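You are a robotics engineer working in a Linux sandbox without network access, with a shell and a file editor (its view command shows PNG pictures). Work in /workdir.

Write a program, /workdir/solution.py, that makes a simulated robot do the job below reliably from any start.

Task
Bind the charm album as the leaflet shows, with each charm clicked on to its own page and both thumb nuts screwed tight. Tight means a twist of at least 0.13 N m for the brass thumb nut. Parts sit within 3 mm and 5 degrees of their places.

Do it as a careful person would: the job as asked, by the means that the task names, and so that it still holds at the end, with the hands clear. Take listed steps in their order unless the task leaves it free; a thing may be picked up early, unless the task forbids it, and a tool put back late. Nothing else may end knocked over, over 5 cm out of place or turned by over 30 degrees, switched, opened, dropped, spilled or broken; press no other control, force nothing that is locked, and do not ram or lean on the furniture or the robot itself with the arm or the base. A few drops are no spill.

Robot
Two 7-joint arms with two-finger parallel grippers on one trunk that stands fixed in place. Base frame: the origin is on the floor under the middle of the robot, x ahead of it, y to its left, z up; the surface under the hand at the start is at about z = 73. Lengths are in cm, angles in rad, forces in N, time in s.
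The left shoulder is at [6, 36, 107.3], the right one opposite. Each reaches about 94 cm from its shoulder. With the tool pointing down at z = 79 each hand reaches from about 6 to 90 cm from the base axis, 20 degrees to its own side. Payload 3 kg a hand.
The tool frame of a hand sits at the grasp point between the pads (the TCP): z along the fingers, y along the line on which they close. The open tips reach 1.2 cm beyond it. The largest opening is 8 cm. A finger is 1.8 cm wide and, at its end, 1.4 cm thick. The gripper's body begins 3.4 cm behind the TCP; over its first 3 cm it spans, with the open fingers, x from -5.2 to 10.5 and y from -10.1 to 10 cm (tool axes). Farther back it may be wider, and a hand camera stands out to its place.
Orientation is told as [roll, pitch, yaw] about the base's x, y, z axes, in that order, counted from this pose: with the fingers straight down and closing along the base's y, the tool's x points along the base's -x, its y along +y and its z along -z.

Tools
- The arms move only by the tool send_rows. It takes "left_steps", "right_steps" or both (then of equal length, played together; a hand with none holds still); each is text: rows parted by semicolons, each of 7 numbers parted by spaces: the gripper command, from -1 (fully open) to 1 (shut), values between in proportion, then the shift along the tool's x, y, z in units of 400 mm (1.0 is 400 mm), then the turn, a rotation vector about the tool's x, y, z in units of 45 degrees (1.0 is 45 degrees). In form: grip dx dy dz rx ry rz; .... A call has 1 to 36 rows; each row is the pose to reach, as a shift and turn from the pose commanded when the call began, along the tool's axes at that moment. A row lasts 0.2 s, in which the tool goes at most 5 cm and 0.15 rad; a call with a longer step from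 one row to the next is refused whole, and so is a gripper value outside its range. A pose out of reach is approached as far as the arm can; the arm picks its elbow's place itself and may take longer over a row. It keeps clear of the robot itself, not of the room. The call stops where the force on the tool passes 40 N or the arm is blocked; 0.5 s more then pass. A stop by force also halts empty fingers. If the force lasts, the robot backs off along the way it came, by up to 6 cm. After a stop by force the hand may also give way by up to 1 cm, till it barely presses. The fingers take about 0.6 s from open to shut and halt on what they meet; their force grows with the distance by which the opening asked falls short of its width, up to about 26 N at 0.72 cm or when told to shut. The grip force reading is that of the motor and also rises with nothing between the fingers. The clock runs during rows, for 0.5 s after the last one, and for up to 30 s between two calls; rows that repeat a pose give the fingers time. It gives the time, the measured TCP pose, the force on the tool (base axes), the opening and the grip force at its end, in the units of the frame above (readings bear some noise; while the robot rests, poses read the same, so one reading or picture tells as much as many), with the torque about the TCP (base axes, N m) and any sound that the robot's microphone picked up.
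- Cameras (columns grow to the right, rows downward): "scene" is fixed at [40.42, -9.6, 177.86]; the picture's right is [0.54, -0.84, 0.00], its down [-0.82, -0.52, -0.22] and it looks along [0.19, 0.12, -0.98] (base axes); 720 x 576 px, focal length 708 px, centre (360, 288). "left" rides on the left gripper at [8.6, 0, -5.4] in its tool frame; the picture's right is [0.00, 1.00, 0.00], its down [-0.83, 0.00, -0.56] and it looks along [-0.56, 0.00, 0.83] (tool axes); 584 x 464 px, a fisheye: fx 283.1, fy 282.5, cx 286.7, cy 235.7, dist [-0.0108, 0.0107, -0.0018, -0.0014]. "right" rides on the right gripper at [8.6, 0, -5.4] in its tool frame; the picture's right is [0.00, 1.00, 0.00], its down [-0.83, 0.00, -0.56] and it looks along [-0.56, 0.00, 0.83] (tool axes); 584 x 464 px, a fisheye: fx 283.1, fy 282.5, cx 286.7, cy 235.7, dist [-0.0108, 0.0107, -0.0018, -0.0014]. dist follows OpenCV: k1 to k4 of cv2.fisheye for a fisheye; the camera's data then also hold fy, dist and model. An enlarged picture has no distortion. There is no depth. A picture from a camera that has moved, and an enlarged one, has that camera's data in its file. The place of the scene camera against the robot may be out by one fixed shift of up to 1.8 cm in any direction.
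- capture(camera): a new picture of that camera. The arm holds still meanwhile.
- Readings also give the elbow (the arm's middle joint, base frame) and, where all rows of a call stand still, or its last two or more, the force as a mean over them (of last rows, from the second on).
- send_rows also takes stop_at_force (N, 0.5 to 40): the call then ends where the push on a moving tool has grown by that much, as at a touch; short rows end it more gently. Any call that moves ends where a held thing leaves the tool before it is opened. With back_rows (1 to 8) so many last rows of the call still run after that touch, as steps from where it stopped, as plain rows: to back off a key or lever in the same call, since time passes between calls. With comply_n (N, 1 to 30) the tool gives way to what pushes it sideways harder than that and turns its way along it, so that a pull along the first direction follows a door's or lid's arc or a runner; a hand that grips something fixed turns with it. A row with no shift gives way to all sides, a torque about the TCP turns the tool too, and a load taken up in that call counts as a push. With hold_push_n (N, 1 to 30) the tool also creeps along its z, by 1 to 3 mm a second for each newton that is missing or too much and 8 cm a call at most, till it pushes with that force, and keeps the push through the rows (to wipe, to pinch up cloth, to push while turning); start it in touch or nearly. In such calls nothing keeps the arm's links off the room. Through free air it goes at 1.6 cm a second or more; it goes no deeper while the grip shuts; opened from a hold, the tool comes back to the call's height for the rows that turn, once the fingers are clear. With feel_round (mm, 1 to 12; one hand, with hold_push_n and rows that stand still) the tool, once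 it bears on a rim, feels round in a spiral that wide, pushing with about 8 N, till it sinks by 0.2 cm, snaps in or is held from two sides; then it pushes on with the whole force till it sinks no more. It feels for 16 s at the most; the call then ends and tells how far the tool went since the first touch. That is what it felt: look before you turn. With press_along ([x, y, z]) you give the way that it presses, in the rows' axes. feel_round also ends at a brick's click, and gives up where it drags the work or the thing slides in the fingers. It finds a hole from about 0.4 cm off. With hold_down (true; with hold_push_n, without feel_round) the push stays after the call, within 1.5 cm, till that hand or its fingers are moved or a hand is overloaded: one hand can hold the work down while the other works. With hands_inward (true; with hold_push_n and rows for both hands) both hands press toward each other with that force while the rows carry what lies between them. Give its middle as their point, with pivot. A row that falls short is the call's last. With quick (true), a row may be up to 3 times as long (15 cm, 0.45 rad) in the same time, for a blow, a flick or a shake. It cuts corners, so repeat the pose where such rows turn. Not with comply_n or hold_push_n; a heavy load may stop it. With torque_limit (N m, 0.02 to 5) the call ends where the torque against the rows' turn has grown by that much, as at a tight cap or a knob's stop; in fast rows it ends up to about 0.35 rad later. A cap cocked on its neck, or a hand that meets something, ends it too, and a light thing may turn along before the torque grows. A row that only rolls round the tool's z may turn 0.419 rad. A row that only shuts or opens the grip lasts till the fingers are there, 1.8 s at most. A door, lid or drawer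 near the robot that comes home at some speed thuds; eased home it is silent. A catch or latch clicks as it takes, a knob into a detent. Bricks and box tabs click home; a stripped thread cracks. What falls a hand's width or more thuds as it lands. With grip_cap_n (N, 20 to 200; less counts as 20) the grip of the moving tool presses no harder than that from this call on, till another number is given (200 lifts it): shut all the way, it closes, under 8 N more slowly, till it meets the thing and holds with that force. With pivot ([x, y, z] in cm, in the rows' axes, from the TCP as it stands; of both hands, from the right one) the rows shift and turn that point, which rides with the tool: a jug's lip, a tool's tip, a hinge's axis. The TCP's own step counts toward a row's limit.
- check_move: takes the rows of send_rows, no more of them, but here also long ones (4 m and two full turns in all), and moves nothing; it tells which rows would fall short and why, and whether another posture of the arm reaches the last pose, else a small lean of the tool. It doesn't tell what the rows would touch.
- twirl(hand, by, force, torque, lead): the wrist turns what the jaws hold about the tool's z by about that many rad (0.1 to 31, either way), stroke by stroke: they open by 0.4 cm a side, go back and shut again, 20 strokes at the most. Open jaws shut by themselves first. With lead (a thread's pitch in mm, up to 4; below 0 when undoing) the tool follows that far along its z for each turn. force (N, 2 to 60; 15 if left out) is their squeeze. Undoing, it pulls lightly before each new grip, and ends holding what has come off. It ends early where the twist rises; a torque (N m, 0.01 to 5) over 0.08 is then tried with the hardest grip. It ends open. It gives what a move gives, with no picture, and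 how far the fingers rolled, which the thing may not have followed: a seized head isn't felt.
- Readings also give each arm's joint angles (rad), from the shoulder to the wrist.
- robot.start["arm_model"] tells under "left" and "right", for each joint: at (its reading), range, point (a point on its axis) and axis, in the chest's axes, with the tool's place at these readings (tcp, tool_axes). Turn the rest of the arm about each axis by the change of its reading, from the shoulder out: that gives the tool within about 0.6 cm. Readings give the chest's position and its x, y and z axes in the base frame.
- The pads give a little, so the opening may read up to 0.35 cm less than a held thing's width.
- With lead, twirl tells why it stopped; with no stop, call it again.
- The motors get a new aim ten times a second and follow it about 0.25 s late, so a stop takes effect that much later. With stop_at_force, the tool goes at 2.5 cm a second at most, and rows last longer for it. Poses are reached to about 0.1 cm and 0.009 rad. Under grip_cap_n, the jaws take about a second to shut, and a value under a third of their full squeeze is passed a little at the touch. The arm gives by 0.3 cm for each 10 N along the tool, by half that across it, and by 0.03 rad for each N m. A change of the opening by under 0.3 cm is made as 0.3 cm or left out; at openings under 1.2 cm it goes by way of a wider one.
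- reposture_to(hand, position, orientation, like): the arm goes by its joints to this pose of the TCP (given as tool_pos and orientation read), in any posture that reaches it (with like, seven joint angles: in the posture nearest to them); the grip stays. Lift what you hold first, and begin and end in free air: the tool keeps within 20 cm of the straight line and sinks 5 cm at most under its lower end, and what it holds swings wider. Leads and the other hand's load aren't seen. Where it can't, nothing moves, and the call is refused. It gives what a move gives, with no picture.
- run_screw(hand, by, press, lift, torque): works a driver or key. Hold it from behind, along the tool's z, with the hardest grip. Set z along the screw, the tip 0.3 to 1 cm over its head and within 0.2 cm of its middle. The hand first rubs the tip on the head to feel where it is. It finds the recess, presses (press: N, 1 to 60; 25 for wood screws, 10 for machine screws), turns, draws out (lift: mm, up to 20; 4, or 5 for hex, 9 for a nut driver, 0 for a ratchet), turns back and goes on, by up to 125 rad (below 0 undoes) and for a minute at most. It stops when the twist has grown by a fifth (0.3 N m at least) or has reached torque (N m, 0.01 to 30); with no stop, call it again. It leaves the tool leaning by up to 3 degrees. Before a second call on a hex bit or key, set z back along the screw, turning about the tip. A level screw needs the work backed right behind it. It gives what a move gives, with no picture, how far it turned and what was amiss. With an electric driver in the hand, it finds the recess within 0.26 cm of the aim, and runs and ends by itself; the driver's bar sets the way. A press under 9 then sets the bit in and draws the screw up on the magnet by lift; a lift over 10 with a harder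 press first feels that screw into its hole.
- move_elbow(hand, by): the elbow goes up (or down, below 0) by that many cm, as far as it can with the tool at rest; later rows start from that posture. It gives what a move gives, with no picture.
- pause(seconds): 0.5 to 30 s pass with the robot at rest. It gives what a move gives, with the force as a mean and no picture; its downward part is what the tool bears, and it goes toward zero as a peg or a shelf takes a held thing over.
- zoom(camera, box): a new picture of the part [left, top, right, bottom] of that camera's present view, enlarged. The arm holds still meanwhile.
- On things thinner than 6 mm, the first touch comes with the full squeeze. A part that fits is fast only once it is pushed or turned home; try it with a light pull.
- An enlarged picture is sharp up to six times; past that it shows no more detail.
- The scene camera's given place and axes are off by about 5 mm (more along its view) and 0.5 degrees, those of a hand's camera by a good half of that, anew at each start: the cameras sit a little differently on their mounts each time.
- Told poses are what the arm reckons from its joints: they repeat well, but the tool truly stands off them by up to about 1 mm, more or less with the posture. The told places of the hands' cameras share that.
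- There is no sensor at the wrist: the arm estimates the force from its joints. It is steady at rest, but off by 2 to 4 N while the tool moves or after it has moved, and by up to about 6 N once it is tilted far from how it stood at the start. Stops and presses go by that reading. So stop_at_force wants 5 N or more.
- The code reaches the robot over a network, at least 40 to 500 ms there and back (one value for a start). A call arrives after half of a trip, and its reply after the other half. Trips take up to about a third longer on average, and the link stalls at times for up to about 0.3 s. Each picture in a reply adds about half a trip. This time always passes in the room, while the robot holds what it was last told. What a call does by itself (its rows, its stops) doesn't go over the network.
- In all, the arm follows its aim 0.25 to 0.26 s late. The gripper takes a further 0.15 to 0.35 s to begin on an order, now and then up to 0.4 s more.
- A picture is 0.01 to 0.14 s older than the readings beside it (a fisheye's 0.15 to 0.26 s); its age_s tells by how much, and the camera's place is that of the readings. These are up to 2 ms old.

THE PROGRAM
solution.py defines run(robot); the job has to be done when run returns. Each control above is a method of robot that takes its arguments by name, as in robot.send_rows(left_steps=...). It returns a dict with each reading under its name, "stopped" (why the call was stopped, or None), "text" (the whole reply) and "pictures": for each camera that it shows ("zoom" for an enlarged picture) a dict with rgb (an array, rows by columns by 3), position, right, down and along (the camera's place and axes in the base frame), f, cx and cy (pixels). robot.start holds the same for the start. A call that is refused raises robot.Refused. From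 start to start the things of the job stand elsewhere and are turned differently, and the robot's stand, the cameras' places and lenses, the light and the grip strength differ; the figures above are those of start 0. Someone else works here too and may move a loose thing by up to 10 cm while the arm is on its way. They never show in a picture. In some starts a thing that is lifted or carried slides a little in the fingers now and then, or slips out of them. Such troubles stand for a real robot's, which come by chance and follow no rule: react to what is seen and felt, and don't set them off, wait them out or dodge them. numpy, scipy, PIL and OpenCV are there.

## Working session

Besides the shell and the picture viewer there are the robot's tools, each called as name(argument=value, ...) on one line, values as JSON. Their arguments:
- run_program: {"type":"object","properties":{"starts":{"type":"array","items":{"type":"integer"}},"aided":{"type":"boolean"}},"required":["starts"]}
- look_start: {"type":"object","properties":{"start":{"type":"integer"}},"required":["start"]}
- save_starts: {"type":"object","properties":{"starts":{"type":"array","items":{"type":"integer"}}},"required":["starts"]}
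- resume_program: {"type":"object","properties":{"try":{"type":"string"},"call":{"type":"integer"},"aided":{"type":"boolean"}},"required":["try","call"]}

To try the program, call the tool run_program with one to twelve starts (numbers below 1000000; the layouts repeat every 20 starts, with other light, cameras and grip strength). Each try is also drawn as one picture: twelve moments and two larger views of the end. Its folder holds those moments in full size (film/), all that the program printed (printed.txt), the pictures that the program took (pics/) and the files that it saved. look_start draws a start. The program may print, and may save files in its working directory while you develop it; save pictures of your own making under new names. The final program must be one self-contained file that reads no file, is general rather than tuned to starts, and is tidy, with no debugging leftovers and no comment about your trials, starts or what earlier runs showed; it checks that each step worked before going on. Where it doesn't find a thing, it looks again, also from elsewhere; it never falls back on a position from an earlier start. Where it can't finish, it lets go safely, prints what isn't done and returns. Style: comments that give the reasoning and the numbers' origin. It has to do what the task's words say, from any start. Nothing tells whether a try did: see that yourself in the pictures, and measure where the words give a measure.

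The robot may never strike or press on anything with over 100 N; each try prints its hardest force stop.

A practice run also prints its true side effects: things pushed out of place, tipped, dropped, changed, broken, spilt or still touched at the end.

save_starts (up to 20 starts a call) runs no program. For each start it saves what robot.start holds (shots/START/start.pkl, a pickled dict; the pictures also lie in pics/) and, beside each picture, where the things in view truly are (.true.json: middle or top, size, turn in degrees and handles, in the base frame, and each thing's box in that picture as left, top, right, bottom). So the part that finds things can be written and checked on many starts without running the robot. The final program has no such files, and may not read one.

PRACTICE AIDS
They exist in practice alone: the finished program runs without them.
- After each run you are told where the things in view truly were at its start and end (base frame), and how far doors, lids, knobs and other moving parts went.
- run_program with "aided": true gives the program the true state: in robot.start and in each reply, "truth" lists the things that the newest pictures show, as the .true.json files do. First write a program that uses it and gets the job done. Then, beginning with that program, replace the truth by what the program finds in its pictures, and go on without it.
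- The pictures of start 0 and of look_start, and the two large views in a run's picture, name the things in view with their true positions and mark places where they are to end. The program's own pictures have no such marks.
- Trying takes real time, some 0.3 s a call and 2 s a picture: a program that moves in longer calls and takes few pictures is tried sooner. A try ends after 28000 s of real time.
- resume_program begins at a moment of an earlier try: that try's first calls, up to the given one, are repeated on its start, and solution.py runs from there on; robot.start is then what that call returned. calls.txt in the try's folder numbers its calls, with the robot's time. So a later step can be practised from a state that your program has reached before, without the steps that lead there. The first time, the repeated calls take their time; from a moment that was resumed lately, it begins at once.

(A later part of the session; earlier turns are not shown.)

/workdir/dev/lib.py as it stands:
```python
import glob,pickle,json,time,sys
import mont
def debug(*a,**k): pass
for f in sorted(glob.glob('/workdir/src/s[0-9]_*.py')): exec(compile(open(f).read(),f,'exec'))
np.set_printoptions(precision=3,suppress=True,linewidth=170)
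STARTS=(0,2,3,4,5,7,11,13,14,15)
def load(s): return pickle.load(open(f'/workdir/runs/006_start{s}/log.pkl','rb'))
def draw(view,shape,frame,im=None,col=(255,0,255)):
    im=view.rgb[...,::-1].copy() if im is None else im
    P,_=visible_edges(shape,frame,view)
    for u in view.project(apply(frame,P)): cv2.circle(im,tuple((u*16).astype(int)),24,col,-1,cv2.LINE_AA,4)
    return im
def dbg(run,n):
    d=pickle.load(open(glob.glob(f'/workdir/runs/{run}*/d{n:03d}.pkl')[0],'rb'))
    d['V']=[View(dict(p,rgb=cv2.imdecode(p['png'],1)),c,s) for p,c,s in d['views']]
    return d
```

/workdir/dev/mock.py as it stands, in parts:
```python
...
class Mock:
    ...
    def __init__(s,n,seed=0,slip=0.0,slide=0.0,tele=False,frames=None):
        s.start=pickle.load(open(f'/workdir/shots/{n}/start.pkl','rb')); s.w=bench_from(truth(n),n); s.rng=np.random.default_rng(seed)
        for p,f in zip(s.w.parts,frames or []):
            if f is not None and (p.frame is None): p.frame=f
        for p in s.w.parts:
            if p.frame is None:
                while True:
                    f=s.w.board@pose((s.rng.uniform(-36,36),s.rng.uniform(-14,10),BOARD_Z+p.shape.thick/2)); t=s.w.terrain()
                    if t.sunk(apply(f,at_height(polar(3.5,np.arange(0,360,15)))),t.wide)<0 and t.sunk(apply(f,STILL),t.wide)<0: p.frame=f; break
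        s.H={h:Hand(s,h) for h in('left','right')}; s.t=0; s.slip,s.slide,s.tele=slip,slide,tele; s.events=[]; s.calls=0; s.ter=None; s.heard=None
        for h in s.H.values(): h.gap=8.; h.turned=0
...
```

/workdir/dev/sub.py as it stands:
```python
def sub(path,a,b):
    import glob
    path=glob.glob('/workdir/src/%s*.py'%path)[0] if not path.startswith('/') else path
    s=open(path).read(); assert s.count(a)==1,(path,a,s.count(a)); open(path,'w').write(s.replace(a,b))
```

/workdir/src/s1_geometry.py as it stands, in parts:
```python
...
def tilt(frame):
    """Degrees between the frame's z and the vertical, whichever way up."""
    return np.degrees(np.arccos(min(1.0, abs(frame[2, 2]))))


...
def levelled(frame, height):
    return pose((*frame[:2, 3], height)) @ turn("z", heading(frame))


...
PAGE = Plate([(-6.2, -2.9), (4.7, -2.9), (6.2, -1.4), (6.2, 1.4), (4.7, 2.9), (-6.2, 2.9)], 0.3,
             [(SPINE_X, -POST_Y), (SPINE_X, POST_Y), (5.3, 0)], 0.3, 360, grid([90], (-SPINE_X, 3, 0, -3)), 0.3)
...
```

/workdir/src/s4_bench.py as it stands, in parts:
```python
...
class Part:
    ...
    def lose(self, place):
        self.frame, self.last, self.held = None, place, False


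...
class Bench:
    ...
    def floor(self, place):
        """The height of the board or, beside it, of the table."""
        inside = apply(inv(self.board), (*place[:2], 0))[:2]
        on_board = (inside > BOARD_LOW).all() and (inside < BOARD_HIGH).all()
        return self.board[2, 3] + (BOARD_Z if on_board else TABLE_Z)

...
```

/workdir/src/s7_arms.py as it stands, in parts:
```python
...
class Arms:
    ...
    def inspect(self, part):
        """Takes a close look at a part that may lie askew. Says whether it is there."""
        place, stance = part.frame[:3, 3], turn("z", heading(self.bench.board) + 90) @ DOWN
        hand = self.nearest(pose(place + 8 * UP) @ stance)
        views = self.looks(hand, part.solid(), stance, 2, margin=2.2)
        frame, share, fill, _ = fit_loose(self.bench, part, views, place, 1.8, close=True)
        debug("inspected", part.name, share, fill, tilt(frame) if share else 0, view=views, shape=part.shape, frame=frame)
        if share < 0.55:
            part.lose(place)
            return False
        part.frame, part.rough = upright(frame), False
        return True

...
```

```bash
cd /workdir/dev && python3 - <<'E'
from sub import sub
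sub('s7',"        if share < 0.55:\n            part.lose(place)","        if share < 0.45 or fill < 0.2:\n            part.lose(place)")
sub('/workdir/dev/mock.py',"""        for p,f in zip(s.w.parts,frames or []):
            if f is not None and (p.frame is None): p.frame=f
""","""        for p,f in zip(s.w.parts,pickle.load(open('frames.pkl','rb')).get(n,[])):
            if p.shape is not PAGE: p.frame=f if tilt(f)>5 else levelled(f,s.w.floor(f[:3,3])+p.shape.thick/2)
""")
E
(timeout 560 python3 mock.py 0 2 3 4 5 > /tmp/a.txt 2>&1 &) ; timeout 560 python3 mock.py 7 11 13 14 15 > /tmp/b.txt 2>&1; sleep 5; cat /tmp/a.txt /tmp/b.txt | cut -c1-220
```

```text
Trying again: no hand can get at the teal sun.
Trying again: no hand can get at the teal sun.
Trying again: no hand can get at the teal sun.
Trying again: no hand can get at the teal sun.
Trying again: no hand can get at the teal sun.
Trying again: no hand can get at the teal sun.
Trying again: no hand can get at the teal sun.
Trying again: no hand can get at the teal sun.
Trying again: no hand can get at the teal sun.
Trying again: no hand can get at the teal sun.
Trying again: no hand can get at the teal sun.
Trying again: no hand can get at the teal sun.
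Giving up: no hand can get at the teal sun.
Not done: black page, thumb nut, thumb nut, teal sun, red cog, spine strip.
== start 0 seed 0 robot time 365 calls 151 cpu 53 unbound ['black page', 'thumb nut', 'thumb nut', 'teal sun', 'red cog', 'spine strip'] []
Trying again: the gold ring has to be taken anew to go on the album.
Trying again: the purple flower has to be taken anew to go on the album.
Trying again: no hand can get at the spine strip.
Trying again: the pink page doesn't go on.
Trying again: the pink page doesn't go on.
Trying again: the pink page doesn't go on.
Trying again: the pink page doesn't go on.
Trying again: the pink page doesn't go on.
Trying again: the pink page doesn't go on.
Trying again: the pink page doesn't go on.
Trying again: the pink page doesn't go on.
Trying again: the pink page doesn't go on.
Trying again: the pink page doesn't go on.
Trying again: the pink page doesn't go on.
Trying again: the pink page doesn't go on.
Giving up: the pink page doesn't go on.
Not done: pink page, black page, thumb nut, thumb nut, teal sun, red cog, spine strip.
== start 2 seed 0 robot time 640 calls 281 cpu 59 unbound ['pink page', 'black page', 'thumb nut', 'thumb nut', 'teal sun', 'red cog', 'spine strip'] []
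Trying again: no hand can get at the spine strip.
Trying again: no hand can get at the spine strip.
Trying again: no hand can get at the spine strip.
Trying again: no hand can get at the spine strip.
Trying again: no hand can get at the spine strip.
Trying again: no hand can get at the spine strip.
Trying again: no hand can get at the spine strip.
Trying again: no hand can get at the spine strip.
Trying again: no hand can get at the spine strip.
Trying again: no hand can get at the spine strip.
Trying again: no hand can get at the spine strip.
Trying again: no hand can get at the spine strip.
Giving up: no hand can get at the spine strip.
Not done: black page, thumb nut, thumb nut, red cog, spine strip.
== start 3 seed 0 robot time 405 calls 165 cpu 85 unbound ['black page', 'thumb nut', 'thumb nut', 'red cog', 'spine strip'] []
Trying again: the thumb nut has to be taken anew to go on the album.
Trying again: the thumb nut has to be taken anew to go on the album.
The album is bound and both nuts are tight.
== start 4 seed 0 robot time 847 calls 225 cpu 59 unbound [] []
The album is bound and both nuts are tight.
== start 5 seed 0 robot time 808 calls 211 cpu 58 unbound [] []
      MOCK 185 HIT hand None [27.8 12.1  2.6] None
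      MOCK 187 HIT hand None [27.8 12.1  2.8] 7
Trying again: the fingers met something beside the purple flower.
      MOCK 188 HIT hand None [27.8 12.6  3.1] None
Trying again: the right arm was stopped on its way: force.
      MOCK 190 HIT hand None [27.8 12.6  3.1] None
Trying again: the right arm was stopped on its way: force.
      MOCK 191 HIT hand None [27.8 12.6  3.1] None
Trying again: the right arm was stopped on its way: force.
      MOCK 193 HIT hand None [27.8 12.6  3.1] None
Trying again: the right arm was stopped on its way: force.
      MOCK 194 HIT hand None [27.8 12.6  3.1] None
Trying again: the right arm was stopped on its way: force.
      MOCK 195 HIT hand None [27.8 12.6  3.1] None
Trying again: the right arm was stopped on its way: force.
      MOCK 197 HIT hand None [27.8 12.6  3.1] None
Trying again: the right arm was stopped on its way: force.
      MOCK 198 HIT hand None [27.8 12.6  3.1] None
Trying again: the right arm was stopped on its way: force.
      MOCK 200 HIT hand None [27.8 12.6  3.1] None
Trying again: the right arm was stopped on its way: force.
      MOCK 201 HIT hand None [27.8 12.6  3.1] None
Trying again: the right arm was stopped on its way: force.
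      MOCK 203 HIT hand None [27.8 12.6  3.1] None
Trying again: the right arm was stopped on its way: force.
Giving up: the right arm was stopped on its way: force.
Not done: green page, pink page, black page, thumb nut, thumb nut, purple flower, white hexagon, teal sun, red cog, spine strip, spine strip, spine strip.
== start 7 seed 0 robot time 206 calls 83 cpu 32 unbound ['green page', 'pink page', 'black page', 'thumb nut', 'thumb nut', 'purple flower', 'white hexagon', 'teal sun', 'red cog', 'spine strip', 'spine strip', 'spine s
Trying again: the thumb nut is not in the left hand as it should be.
Trying again: no hand can get at the teal sun.
Trying again: the spine strip has shifted in the fingers.
      MOCK 447 HIGH DROP spine strip
Trying again: the spine strip isn't down on the album.
Trying again: the spine strip is no longer where it was.
Trying again: the spine strip is no longer where it was.
Trying again: the spine strip is no longer where it was.
Trying again: the spine strip is no longer where it was.
Trying again: the spine strip is no longer where it was.
Trying again: the spine strip is no longer where it was.
Trying again: the spine strip is no longer where it was.
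Trying again: the spine strip is no longer where it was.
Trying again: the spine strip is no longer where it was.
Trying again: the spine strip is no longer where it was.
Giving up: the spine strip is no longer where it was.
Not done: black page, thumb nut, thumb nut, red cog, spine strip.
== start 11 seed 0 robot time 725 calls 251 cpu 89 unbound ['black page', 'thumb nut', 'thumb nut', 'red cog', 'spine strip'] ['HIGH DROP']
Trying again: no hand can get at the white hexagon.
Trying again: the right hand finds no place to look from.
Trying again: the right hand finds no place to look from.
Trying again: the right hand finds no place to look from.
Trying again: the right hand finds no place to look from.
Trying again: the right hand finds no place to look from.
Trying again: the right hand finds no place to look from.
Trying again: the right hand finds no place to look from.
Trying again: the right hand finds no place to look from.
Trying again: the right hand finds no place to look from.
Trying again: the right hand finds no place to look from.
Trying again: the right hand finds no place to look from.
Giving up: the right hand finds no place to look from.
Not done: pink page, black page, thumb nut, thumb nut, white hexagon, teal sun, red cog, spine strip, spine strip.
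== start 13 seed 0 robot time 262 calls 98 cpu 36 unbound ['pink page', 'black page', 'thumb nut', 'thumb nut', 'white hexagon', 'teal sun', 'red cog', 'spine strip', 'spine strip'] []
Trying again: no hand can get at the spine strip.
Trying again: the spine strip is not in the left hand as it should be.
Trying again: no hand can get at the spine strip.
Trying again: no hand can get at the spine strip.
Trying again: no hand can get at the spine strip.
Trying again: no hand can get at the spine strip.
Trying again: no hand can get at the spine strip.
Trying again: no hand can get at the spine strip.
Trying again: no hand can get at the spine strip.
Trying again: no hand can get at the spine strip.
Trying again: no hand can get at the spine strip.
Trying again: no hand can get at the spine strip.
Trying again: no hand can get at the spine strip.
Trying again: no hand can get at the spine strip.
Giving up: no hand can get at the spine strip.
Not done: pink page, black page, thumb nut, thumb nut, teal sun, red cog, spine strip, spine strip.
== start 14 seed 0 robot time 358 calls 145 cpu 86 unbound ['pink page', 'black page', 'thumb nut', 'thumb nut', 'teal sun', 'red cog', 'spine strip', 'spine strip'] []
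Trying again: the teal sun has to be taken anew to go on the album.
Trying again: the spine strip has to be taken anew to go on the album.
Trying again: the thumb nut has to be taken anew to go on the album.
The album is bound and both nuts are tight.
== start 15 seed 0 robot time 871 calls 242 cpu 76 unbound [] []
```

```bash
cd /workdir && wc -l src/* exp/dbg.py dev/mock.py && cat mk.sh && cat src/s1*.py src/s2*.py
```

```text
   219 src/s1_geometry.py
   263 src/s2_vision.py
   197 src/s3_hands.py
   190 src/s4_bench.py
   188 src/s5_plan.py
   181 src/s6_survey.py
   240 src/s7_arms.py
   334 src/s8_job.py
    29 exp/dbg.py
   168 dev/mock.py
  2009 total
#!/bin/sh
# usage: mk.sh [extra files]  -> solution.py
cat src/s[0-9]_*.py "$@" > solution.py && python3 -c "import ast;ast.parse(open('solution.py').read())"
import re
from collections import namedtuple
from copy import copy
from functools import lru_cache
from itertools import islice

import cv2
import numpy as np
from numpy.linalg import inv, norm
from scipy.optimize import least_squares
from scipy.spatial.transform import Rotation

UP = np.array([0.0, 0.0, 1.0])


class Trouble(Exception):
    """A step did not work; the text says which and how."""


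# --------------------------------------------------------------------------- poses (4 x 4, cm)

def pose(position=(0, 0, 0), rotation=None):
    result = np.eye(4)
    result[:3, 3] = position
    if rotation is not None:
        result[:3, :3] = rotation
    return result


def turn(axis, degrees):
    return pose(rotation=Rotation.from_euler(axis, degrees, degrees=True).as_matrix())


def twist(six):
    """The pose of a shift (cm) and a rotation vector (rad)."""
    return pose(six[:3], Rotation.from_rotvec(six[3:]).as_matrix())


def untwist(frame):
    return np.r_[frame[:3, 3], Rotation.from_matrix(frame[:3, :3]).as_rotvec()]


def apply(frame, points):
    return np.asarray(points, float) @ frame[:3, :3].T + frame[:3, 3]


def raised(frame, height):
    return pose(UP * height) @ frame


def apart(a, b):
    """Distance (cm) and angle (degrees) between two poses."""
    six = untwist(inv(a) @ b)
    return norm(six[:3]), np.degrees(norm(six[3:]))


def tilt(frame):
    """Degrees between the frame's z and the vertical, whichever way up."""
    return np.degrees(np.arccos(min(1.0, abs(frame[2, 2]))))


def heading(frame):
    return np.degrees(np.arctan2(frame[1, 0], frame[0, 0]))


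def levelled(frame, height):
    return pose((*frame[:2, 3], height)) @ turn("z", heading(frame))


def wrap(angle, period=360.0):
    return (angle + period / 2) % period - period / 2


def grid(*axes):
    return np.stack(np.meshgrid(*axes, indexing="ij"), -1).reshape(-1, len(axes)).astype(float)


def span(reach, step):
    count = int(round(reach / step))
    return np.arange(-count, count + 1) * step


# --------------------------------------------------------------------------- shapes

def polar(radii, degrees):
    angles = np.radians(degrees)
    return np.c_[np.cos(angles), np.sin(angles)] * np.reshape(radii, (-1, 1))


def toothed(count, profile):
    """An outline that repeats a profile of (degrees, radius) corners count times."""
    angles, radii = np.array(profile, float).T
    return np.vstack([polar(radii, angles + k * 360 / count) for k in range(count)])


def along_outline(corners, spacing):
    """Points along a closed outline, clear of its corners, and their tangents."""
    points, tangents = [], []
    for a, b in zip(corners, np.roll(corners, -1, 0)):
        count = max(1, round(norm(b - a) / spacing))
        points.append(a + np.outer((np.arange(count) + 0.5) / count, b - a))
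        tangents.append(np.tile((b - a) / norm(b - a), (count, 1)))
    return np.vstack(points), np.vstack(tangents)


def circle(centre, radius, count=16):
    """A clockwise ring, so that as a hole it has the material on its left like an outline."""
    angles = -np.arange(count) * 360 / count
    return centre + polar(radius, angles), polar(1, angles - 90)


def at_height(flat, height=0.0):
    return np.c_[flat, np.full(len(flat), height)]


class Plate:
    """A flat part: an outline with round holes, given a thickness. The origin is its middle.

    It looks the same after a turn by period degrees (0: any), and turned over about its x. A pinch is a
    line through two opposite walls: its direction in degrees and how far it passes from the middle.
    """

    def __init__(self, corners, thick, holes, bore, period, pinches, spacing=0.2):
        self.corners, self.thick, self.period = np.array(corners, float), thick, period
        self.holes, self.pinches = np.array(holes, float), pinches
        self.radius = norm(self.corners, axis=1).max()
        rim = along_outline(self.corners, spacing)
        rings = [circle(hole, bore) for hole in self.holes]
        self.points = np.vstack([rim[0]] + [ring[0] for ring in rings])
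        self.tangents = np.vstack([rim[1]] + [ring[1] for ring in rings])
        self.on_rim = np.arange(len(self.points)) < len(rim[0])
        inner = grid(*[span(0.7 * half, 0.9) for half in self.box()[:2]])
        face = np.vstack([self.corners, rim[0], self.holes, inner])
        self.solid = np.vstack([at_height(face, thick / 2), at_height(face, -thick / 2)])

    def box(self):
        return np.r_[np.abs(self.corners).max(0), self.thick / 2]

    def edges(self, eyes):
        """Points and tangents of both faces' edges, and which of them each eye (n x 3) sees."""
        outward = self.tangents[:, ::-1] * [1, -1]
        rays = eyes[:, None, :2] - self.points
        # The far face's rim shows where the wall turns to the eye by 15 degrees or more.
        wall = ((rays * outward).sum(2) > 0.25 * norm(rays, axis=2)) & self.on_rim
        half = self.thick / 2
        seen = np.hstack([wall | (side * eyes[:, 2:] > half) for side in (1, -1)])
        points = np.vstack([at_height(self.points, half), at_height(self.points, -half)])
        return points, np.vstack([at_height(self.tangents)] * 2), seen


# All sizes were measured in enlarged pictures. Pages, strips and the album share their axes: x runs
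# from the spine to the tag hole, z is up.
SPINE_X, POST_Y, PIN_X = -5.3, 2.0, 2.4
POST_RADIUS, POST_TIP_RADIUS, POST_HEIGHT = 0.25, 0.15, 6.35
PIN_HEIGHT = 0.65
# The posts' thread ends in a small ledge this far under their tips, on which a hole can catch.
LEDGE = 0.91
PAGE = Plate([(-6.2, -2.9), (4.7, -2.9), (6.2, -1.4), (6.2, 1.4), (4.7, 2.9), (-6.2, 2.9)], 0.3,
             [(SPINE_X, -POST_Y), (SPINE_X, POST_Y), (5.3, 0)], 0.3, 360, grid([90], (-SPINE_X, 3, 0, -3)), 0.3)
STRIP = Plate([(-0.9, -2.9), (0.9, -2.9), (0.9, 2.9), (-0.9, 2.9)], 0.8,
              [(0, -POST_Y), (0, POST_Y)], 0.3, 180, [(90, 0), *grid([0], span(2.1, 0.7))])
ANY_WAY = grid(np.arange(0, 180, 15), [0])
NUT = Plate(toothed(40, [(0, 0.88)]), 1.1, [(0, 0)], 0.28, 0, ANY_WAY)


def charm(count, profile, period, pinches=ANY_WAY):
    return Plate(toothed(count, profile), 0.8, [(0, 0)], 0.29, period, pinches)


RING = charm(40, [(0, 1.2)], 0)
FLOWER = charm(6, [(0, 1.3), (7.5, 1.28), (15, 1.22), (22.5, 1.13), (30, 1.02), (37.5, 1.13),
                   (45, 1.22), (52.5, 1.28)], 60)
HEXAGON = charm(6, [(0, 1.35)], 60, grid([30, 90, 150], [0]))
SUN = charm(12, [(0, 1.4), (15, 1.05)], 30)
COG = charm(10, [(-11.25, 1.1), (-4.75, 1.4), (4.75, 1.4), (11.25, 1.1)], 36)


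class Posts:
    """The posts at those feet from a height up, with the back cover's edges while it lies bare."""

    period = 360

    def __init__(self, feet, height):
        self.feet, self.height = feet, height

    def edges(self, eyes):
        points, tangents = [], []
        if self.height == 0:
            flat = np.abs(PAGE.points[:, 0] - SPINE_X) > 0.31
            points, tangents = [at_height(PAGE.points[flat])], [at_height(PAGE.tangents[flat])]
        heights = np.linspace(self.height + 0.1, POST_HEIGHT - 0.25, 20)
        for foot in self.feet:
            ray = eyes[:, :2].mean(0) - foot
            for side in (1, -1):
                flank = foot + side * POST_RADIUS * ray[::-1] * [1, -1] / norm(ray)
                points.append(np.c_[np.tile(flank, (len(heights), 1)), heights])
                tangents.append(np.tile(UP, (len(heights), 1)))
            ring, ring_tangents = circle(foot, POST_TIP_RADIUS)
            points.append(at_height(ring, POST_HEIGHT))
            tangents.append(at_height(ring_tangents))
        points = np.vstack(points)
        return points, np.vstack(tangents), np.ones((len(eyes), len(points)), bool)


class Lines:
    """Straight edges, each given by its two ends, that show from any side."""

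    period = 360

    def __init__(self, ends, spacing):
        points, tangents = [], []
        for a, b in np.array(ends, float):
            count = max(1, round(norm(b - a) / spacing))
            points.append(a + np.outer((np.arange(count) + 0.5) / count, b - a))
            tangents.append(np.tile((b - a) / norm(b - a), (count, 1)))
        self.points, self.tangents = np.vstack(points), np.vstack(tangents)

    def edges(self, eyes):
        return self.points, self.tangents, np.ones((len(eyes), len(self.points)), bool)


# --------------------------------------------------------------------------- pictures and edge fits

def camera_pose(picture):
    axes = np.array([picture["right"], picture["down"], picture["along"]], float).T
    return pose(picture["position"], Rotation.from_matrix(axes).as_matrix())


def pixels(lens, points):
    """Where points, given in the camera's frame, fall in its picture."""
    flat = points[..., :2] / np.maximum(points[..., 2:], 1e-3)
    if "dist" in lens:
        off = np.maximum(norm(points[..., :2], axis=-1, keepdims=True), 1e-9)
        angle = np.arctan2(off, points[..., 2:])
        bent = angle * (1 + sum(k * angle ** (2 * i + 2) for i, k in enumerate(lens["dist"])))
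        flat = points[..., :2] / off * bent
    return flat * [lens["f"], lens.get("fy", lens["f"])] + [lens["cx"] - 0.5, lens["cy"] - 0.5]


def sample(image, places):
    return cv2.remap(image, places.astype(np.float32), None, cv2.INTER_LINEAR,
                     borderMode=cv2.BORDER_REPLICATE)


def behind_box(eye, points, frame, half):
    """Which points a box (its pose and half sizes) hides from the eye."""
    start, ends = apply(inv(frame), eye), apply(inv(frame), points)
    rays = ends - start
    rays[np.abs(rays) < 1e-9] = 1e-9
    a, b = (-np.asarray(half) - start) / rays, (np.asarray(half) - start) / rays
    enter, leave = np.minimum(a, b).max(-1), np.maximum(a, b).min(-1)
    return (enter < leave) & (enter < 1) & (leave > 0)


class View:
    """A picture, its camera's pose, and the boxes (fingers, a held part) that are in the way."""

    def __init__(self, picture, camera, screens=()):
        self.picture, self.camera, self.screens = picture, camera, list(screens)
        self.rgb = picture["rgb"]
        self.cache = {}

    def project(self, points):
        return pixels(self.picture, apply(inv(self.camera), points))

    def shows(self, points, border=3):
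        places = self.project(points)
        seen = ((places > border) & (places < np.array(self.rgb.shape[1::-1]) - border)).all(-1)
        for frame, half in self.screens:
            seen &= ~behind_box(self.camera[:3, 3], points, frame, half)
        return seen

    def scale(self, point):
        """Pixels to the cm at that point."""
        return self.picture["f"] / max(apply(inv(self.camera), point)[2], 1.0)

    def blurred(self, sigma):
        sigma = round(max(sigma, 0.75) * 4) / 4
        if sigma not in self.cache:
            self.cache[sigma] = cv2.GaussianBlur(self.rgb.astype(np.float32), (0, 0), sigma)
        return self.cache[sigma], sigma

    def tones(self, greys):
        """Hue, saturation and lightness against the grey that most of those points show."""
        if "tones" not in self.cache:
            image = self.blurred(1)[0] + 1
            greys = greys[self.shows(greys)]
            grey = np.median(sample(image, self.project(greys)[None]) if len(greys) > 20 else image, (0, 1))
            red, green, blue = np.moveaxis(np.log(image / grey), 2, 0)
            x, y = red - green, (red + green) / 2 - blue
            self.cache["tones"] = np.degrees(np.arctan2(y, x)), np.hypot(x, y), (image / grey).mean(2)
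        return self.cache["tones"]

    def nearness(self, shrink):
        """For 8 directions, how near (0 to 100) each place of the shrunk picture is to such an edge."""
        if ("near", shrink) not in self.cache:
            # Edges are traced at twice the size, so that a hole's or a tooth's still come apart.
            fine = min(1.0, 2 * shrink)
            small = cv2.resize(self.rgb.astype(np.float32), None, fx=fine, fy=fine,
                               interpolation=cv2.INTER_AREA)
            small = cv2.GaussianBlur(small, (0, 0), 0.8)
            dx, dy = cv2.Sobel(small, cv2.CV_32F, 1, 0), cv2.Sobel(small, cv2.CV_32F, 0, 1)
            best = (dx ** 2 + dy ** 2).argmax(2)[..., None]
            dx, dy = (np.take_along_axis(d, best, 2)[..., 0] for d in (dx, dy))
            edge = cv2.Canny(dx.astype(np.int16), dy.astype(np.int16), 16, 32, L2gradient=True) > 0
            direction = np.degrees(np.arctan2(dx, -dy))
            maps = []
            for k in range(8):
                such = edge & (np.abs(wrap(direction - k * 22.5, 180)) < 22.5)
                away = cv2.distanceTransform((~such).astype(np.uint8), cv2.DIST_L2, 3)
                near = np.clip(1 - away * shrink / fine / 2.5, 0, 1) * 100
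                maps.append(cv2.resize(near, None, fx=shrink / fine, fy=shrink / fine,
                                       interpolation=cv2.INTER_AREA).astype(np.uint8))
            self.cache["near", shrink] = np.array(maps)
        return self.cache["near", shrink]

    def trace(self, points, tangents, reach):
        """Seeks an edge within reach (cm) across each tangent.

        Gives the normal (camera frame) of the plane through the camera and the edge found, so that
        its product with a point is the miss in cm, and whether there was an edge at all.
        """
        places = self.project(points)
        along = self.project(points + 0.01 * tangents) - places
        along /= norm(along, axis=1, keepdims=True) + 1e-12
        across = along[:, ::-1] * [1, -1]
        width = max(2.5, reach * self.scale(points.mean(0)))
        image, sigma = self.blurred(width / 8)
        offsets = np.linspace(-width, width, 25)
        step = offsets[1] - offsets[0]
        line = places[:, None] + across[:, None] * offsets[:, None]
        slope = np.zeros((len(points), len(offsets), 3), np.float32)
        for aside in (-1, 0, 1):
            there = line + aside * sigma * along[:, None]
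            slope += sample(image, there + sigma * across[:, None])
            slope -= sample(image, there - sigma * across[:, None])
        slope = norm(slope, axis=2) / 3
        before, middle, after = slope[:, :-2], slope[:, 1:-1], slope[:, 2:]
        # A change under 6 grey levels is grain or the soft edge of a shadow.
        peak = (middle > before) & (middle >= after) & (middle > 6)
        liking = peak * np.sqrt(middle) * np.exp(-1.5 * (offsets[1:-1] / width) ** 2)
        pick = np.arange(len(points)), liking.argmax(1)
        bend = np.minimum(before[pick] - 2 * middle[pick] + after[pick], -1e-6)
        shift = offsets[1:-1][pick[1]] + step * (before[pick] - after[pick]) / (2 * bend)
        found = peak.any(1)
        edge = places + across * np.where(found, shift, 0)[:, None]
        flat = (edge - [self.picture["cx"] - 0.5, self.picture["cy"] - 0.5]) / self.picture["f"]
        planes = np.c_[across, -(across * flat).sum(1)]
        return planes / norm(planes, axis=1, keepdims=True), found


def visible_edges(shape, frame, view):
    """The shape's edge points and tangents (its own frame) that the view shows."""
    points, tangents, seen = shape.edges(apply(inv(frame), view.camera[:3, 3])[None])
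    seen = seen[0] & view.shows(apply(frame, points))
    return points[seen], tangents[seen]


def search(shape, views, frames, shifts, step, keep):
    """Tries every pose with every shift on a grid of step cm, and gives the best unlike ones."""
    frames = np.array(frames)
    middle = frames[:, :3, 3].mean(0)
    total = np.zeros((len(frames), len(shifts)), np.float32)
    for view in views:
        shrink = min(1.0, round(1 / (step * view.scale(middle)), 2))
        moves = np.rint((view.project(middle + shifts) - view.project(middle)) * shrink).astype(int)
        wide = np.abs(moves).max()
        maps = np.pad(view.nearness(shrink), ((0, 1), (wide, wide), (wide, wide)))
        windows = np.lib.stride_tricks.sliding_window_view(maps, (2 * wide + 1,) * 2, (1, 2))
        eyes = np.einsum("hji,hj->hi", frames[:, :3, :3], view.camera[:3, 3] - frames[:, :3, 3])
        points, tangents, seen = shape.edges(eyes)
        sums = np.zeros((len(frames), 2 * wide + 1, 2 * wide + 1), np.uint16)
        counts = np.zeros(len(frames))
        for i in np.flatnonzero(seen.any(0)):
            point = frames[:, :3, :3] @ points[i] + frames[:, :3, 3]
            place = view.project(point)
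            along = view.project(point + 0.01 * frames[:, :3, :3] @ tangents[i]) - place
            direction = np.rint(np.arctan2(along[:, 1], along[:, 0]) * 8 / np.pi).astype(int) % 8
            u, v = np.clip(np.rint((place + 0.5) * shrink - 0.5).astype(int), 0,
                           np.array(windows.shape[2:0:-1]) - 1).T
            shown = seen[:, i] & view.shows(point)
            sums += windows[np.where(shown, direction, 8), v, u]
            counts += shown
        # Each point costs 35, so a pose gains by explaining more edge, not by showing more of it.
        total += sums[:, moves[:, 1] + wide, moves[:, 0] + wide] - 35 * counts[:, None]
    best = total.argmax(1)
    found = []
    for h in np.argsort(-total.max(1))[:40 * keep]:
        frame = pose(shifts[best[h]]) @ frames[h]
        if all(apart(frame, other)[0] > 3 * step or twisted(shape, frame, other) > 14
               for other in found):
            found.append(frame)
        if len(found) == keep:
            break
    return found


def twisted(shape, a, b):
    """Degrees by which two poses of a shape differ, not counting what looks the same."""
    between = inv(a) @ b
    spin = abs(wrap(heading(between), shape.period)) if shape.period else 0.0
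    return max(tilt(between), spin)


def refine(shape, views, frame, doubt, reaches, expected=None):
    """Draws a pose to the edges in the views; doubt (6 sigmas) ties it to the expected pose.

    Gives the pose and the share of its visible edge that lies on an edge in the pictures.
    """
    expected = frame if expected is None else expected
    share = 0.0
    for reach in reaches:
        seen = []
        for view in views:
            points, tangents = visible_edges(shape, frame, view)
            if len(points):
                planes, found = view.trace(apply(frame, points), tangents @ frame[:3, :3].T, reach)
                slack = max(reach / 3, 0.8 / view.scale(frame[:3, 3]))
                seen.append((points, planes @ view.camera[:3, :3].T, view.camera[:3, 3], found, slack))
        if sum(len(entry[0]) for entry in seen) < 20:
            return frame, 0.0
        for _ in range(3):
            matrix = np.diag(1 / np.square(doubt))
            pull = -matrix @ untwist(inv(expected) @ frame)
            hits = []
            for points, planes, eye, found, slack in seen:
                miss = ((apply(frame, points) - eye) * planes).sum(1)
                local = planes @ frame[:3, :3]
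                slopes = np.c_[local, np.cross(points, local)]
                weight = found / (1 + (miss / slack) ** 2) ** 2 / (3 * slack) ** 2
                matrix = matrix + slopes.T @ (slopes * weight[:, None])
                pull = pull - slopes.T @ (weight * miss)
                hits.append(found & (np.abs(miss) < 1.2 * slack))
            frame = frame @ twist(np.linalg.solve(matrix, pull))
        share = float(np.concatenate(hits).mean())
    return frame, share


REACHES = (0.2, 0.15, 0.1, 0.07, 0.045, 0.045)
LOOSE = np.array([1.0, 1.0, 1.0, 0.5, 0.5, 0.5])
LEVEL = np.array([1.0, 1.0, 0.15, 0.004, 0.004, 0.5])
STILL = np.zeros((1, 3))


def locate(shape, views, frames, shifts, doubt, step=0.1, keep=3, guess=None, bonus=lambda frame: 0.0):
    """The best fit, and its share, from the best of the poses and shifts tried and from a guess."""
    starts = ([] if guess is None else [guess]) + search(shape, views, frames, shifts, step, keep)
    return max((refine(shape, views, frame, doubt, REACHES) for frame in starts),
               key=lambda fit: fit[1] + bonus(fit[0]))


def held_fit(shape, view, tool, load):
    """Fits a held part, which may have slid along the pads, pivoted between them or, if round, spun."""
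    pivot = pose((0, 0, load[2, 3]))
    loads = [pivot @ turn("y", angle) @ inv(pivot) @ load for angle in span(15, 2.5 if shape is PAGE else 7.5)]
    if shape.period and len(shape.holes) == 1:
        loads = [one @ turn("z", yaw) for one in loads for yaw in span(shape.period / 2, 6)]
    # So near the camera a shift changes the whole look, so each is tried as a pose of its own.
    frames = [tool @ pose(shift) @ one for shift in grid(span(0.9, 0.15), [0], span(0.45, 0.15)) for one in loads]
    frame, share = locate(shape, [view], frames, STILL, np.array([0.3, 0.3, 0.2, 0.1, 0.1, 0.3]), 0.08, 4,
                          tool @ load)
    return inv(tool) @ frame, share


def spins(shape, frame, step=0.3):
    """The pose turned about its own z in steps that move the rim by step cm at most."""
    if not shape.period:
        return [frame]
    count = int(np.ceil(np.radians(shape.period) * shape.radius / step)) + 1
    return [frame @ turn("z", shape.period * k / count) for k in range(count)]


def any_way_up(shape, position, step):
    """Poses with the part's axis anywhere from upright to level, some 10 degrees apart, and spun about it."""
    spun = np.array(spins(shape, np.eye(4), step))
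    frames = []
    for lean in range(0, 91, 10):
        count = max(1, round(36 * np.sin(np.radians(lean))))
        frames += [pose(position) @ turn("z", way) @ turn("y", lean) @ spun for way in np.arange(count) * 360 / count]
    frames = np.concatenate(frames)
    # Nothing here is high enough to prop a part's end more than 2 cm over its middle.
    return frames[np.abs(frames[:, 2, :3] @ shape.solid.T).max(1) < 2.3]
```

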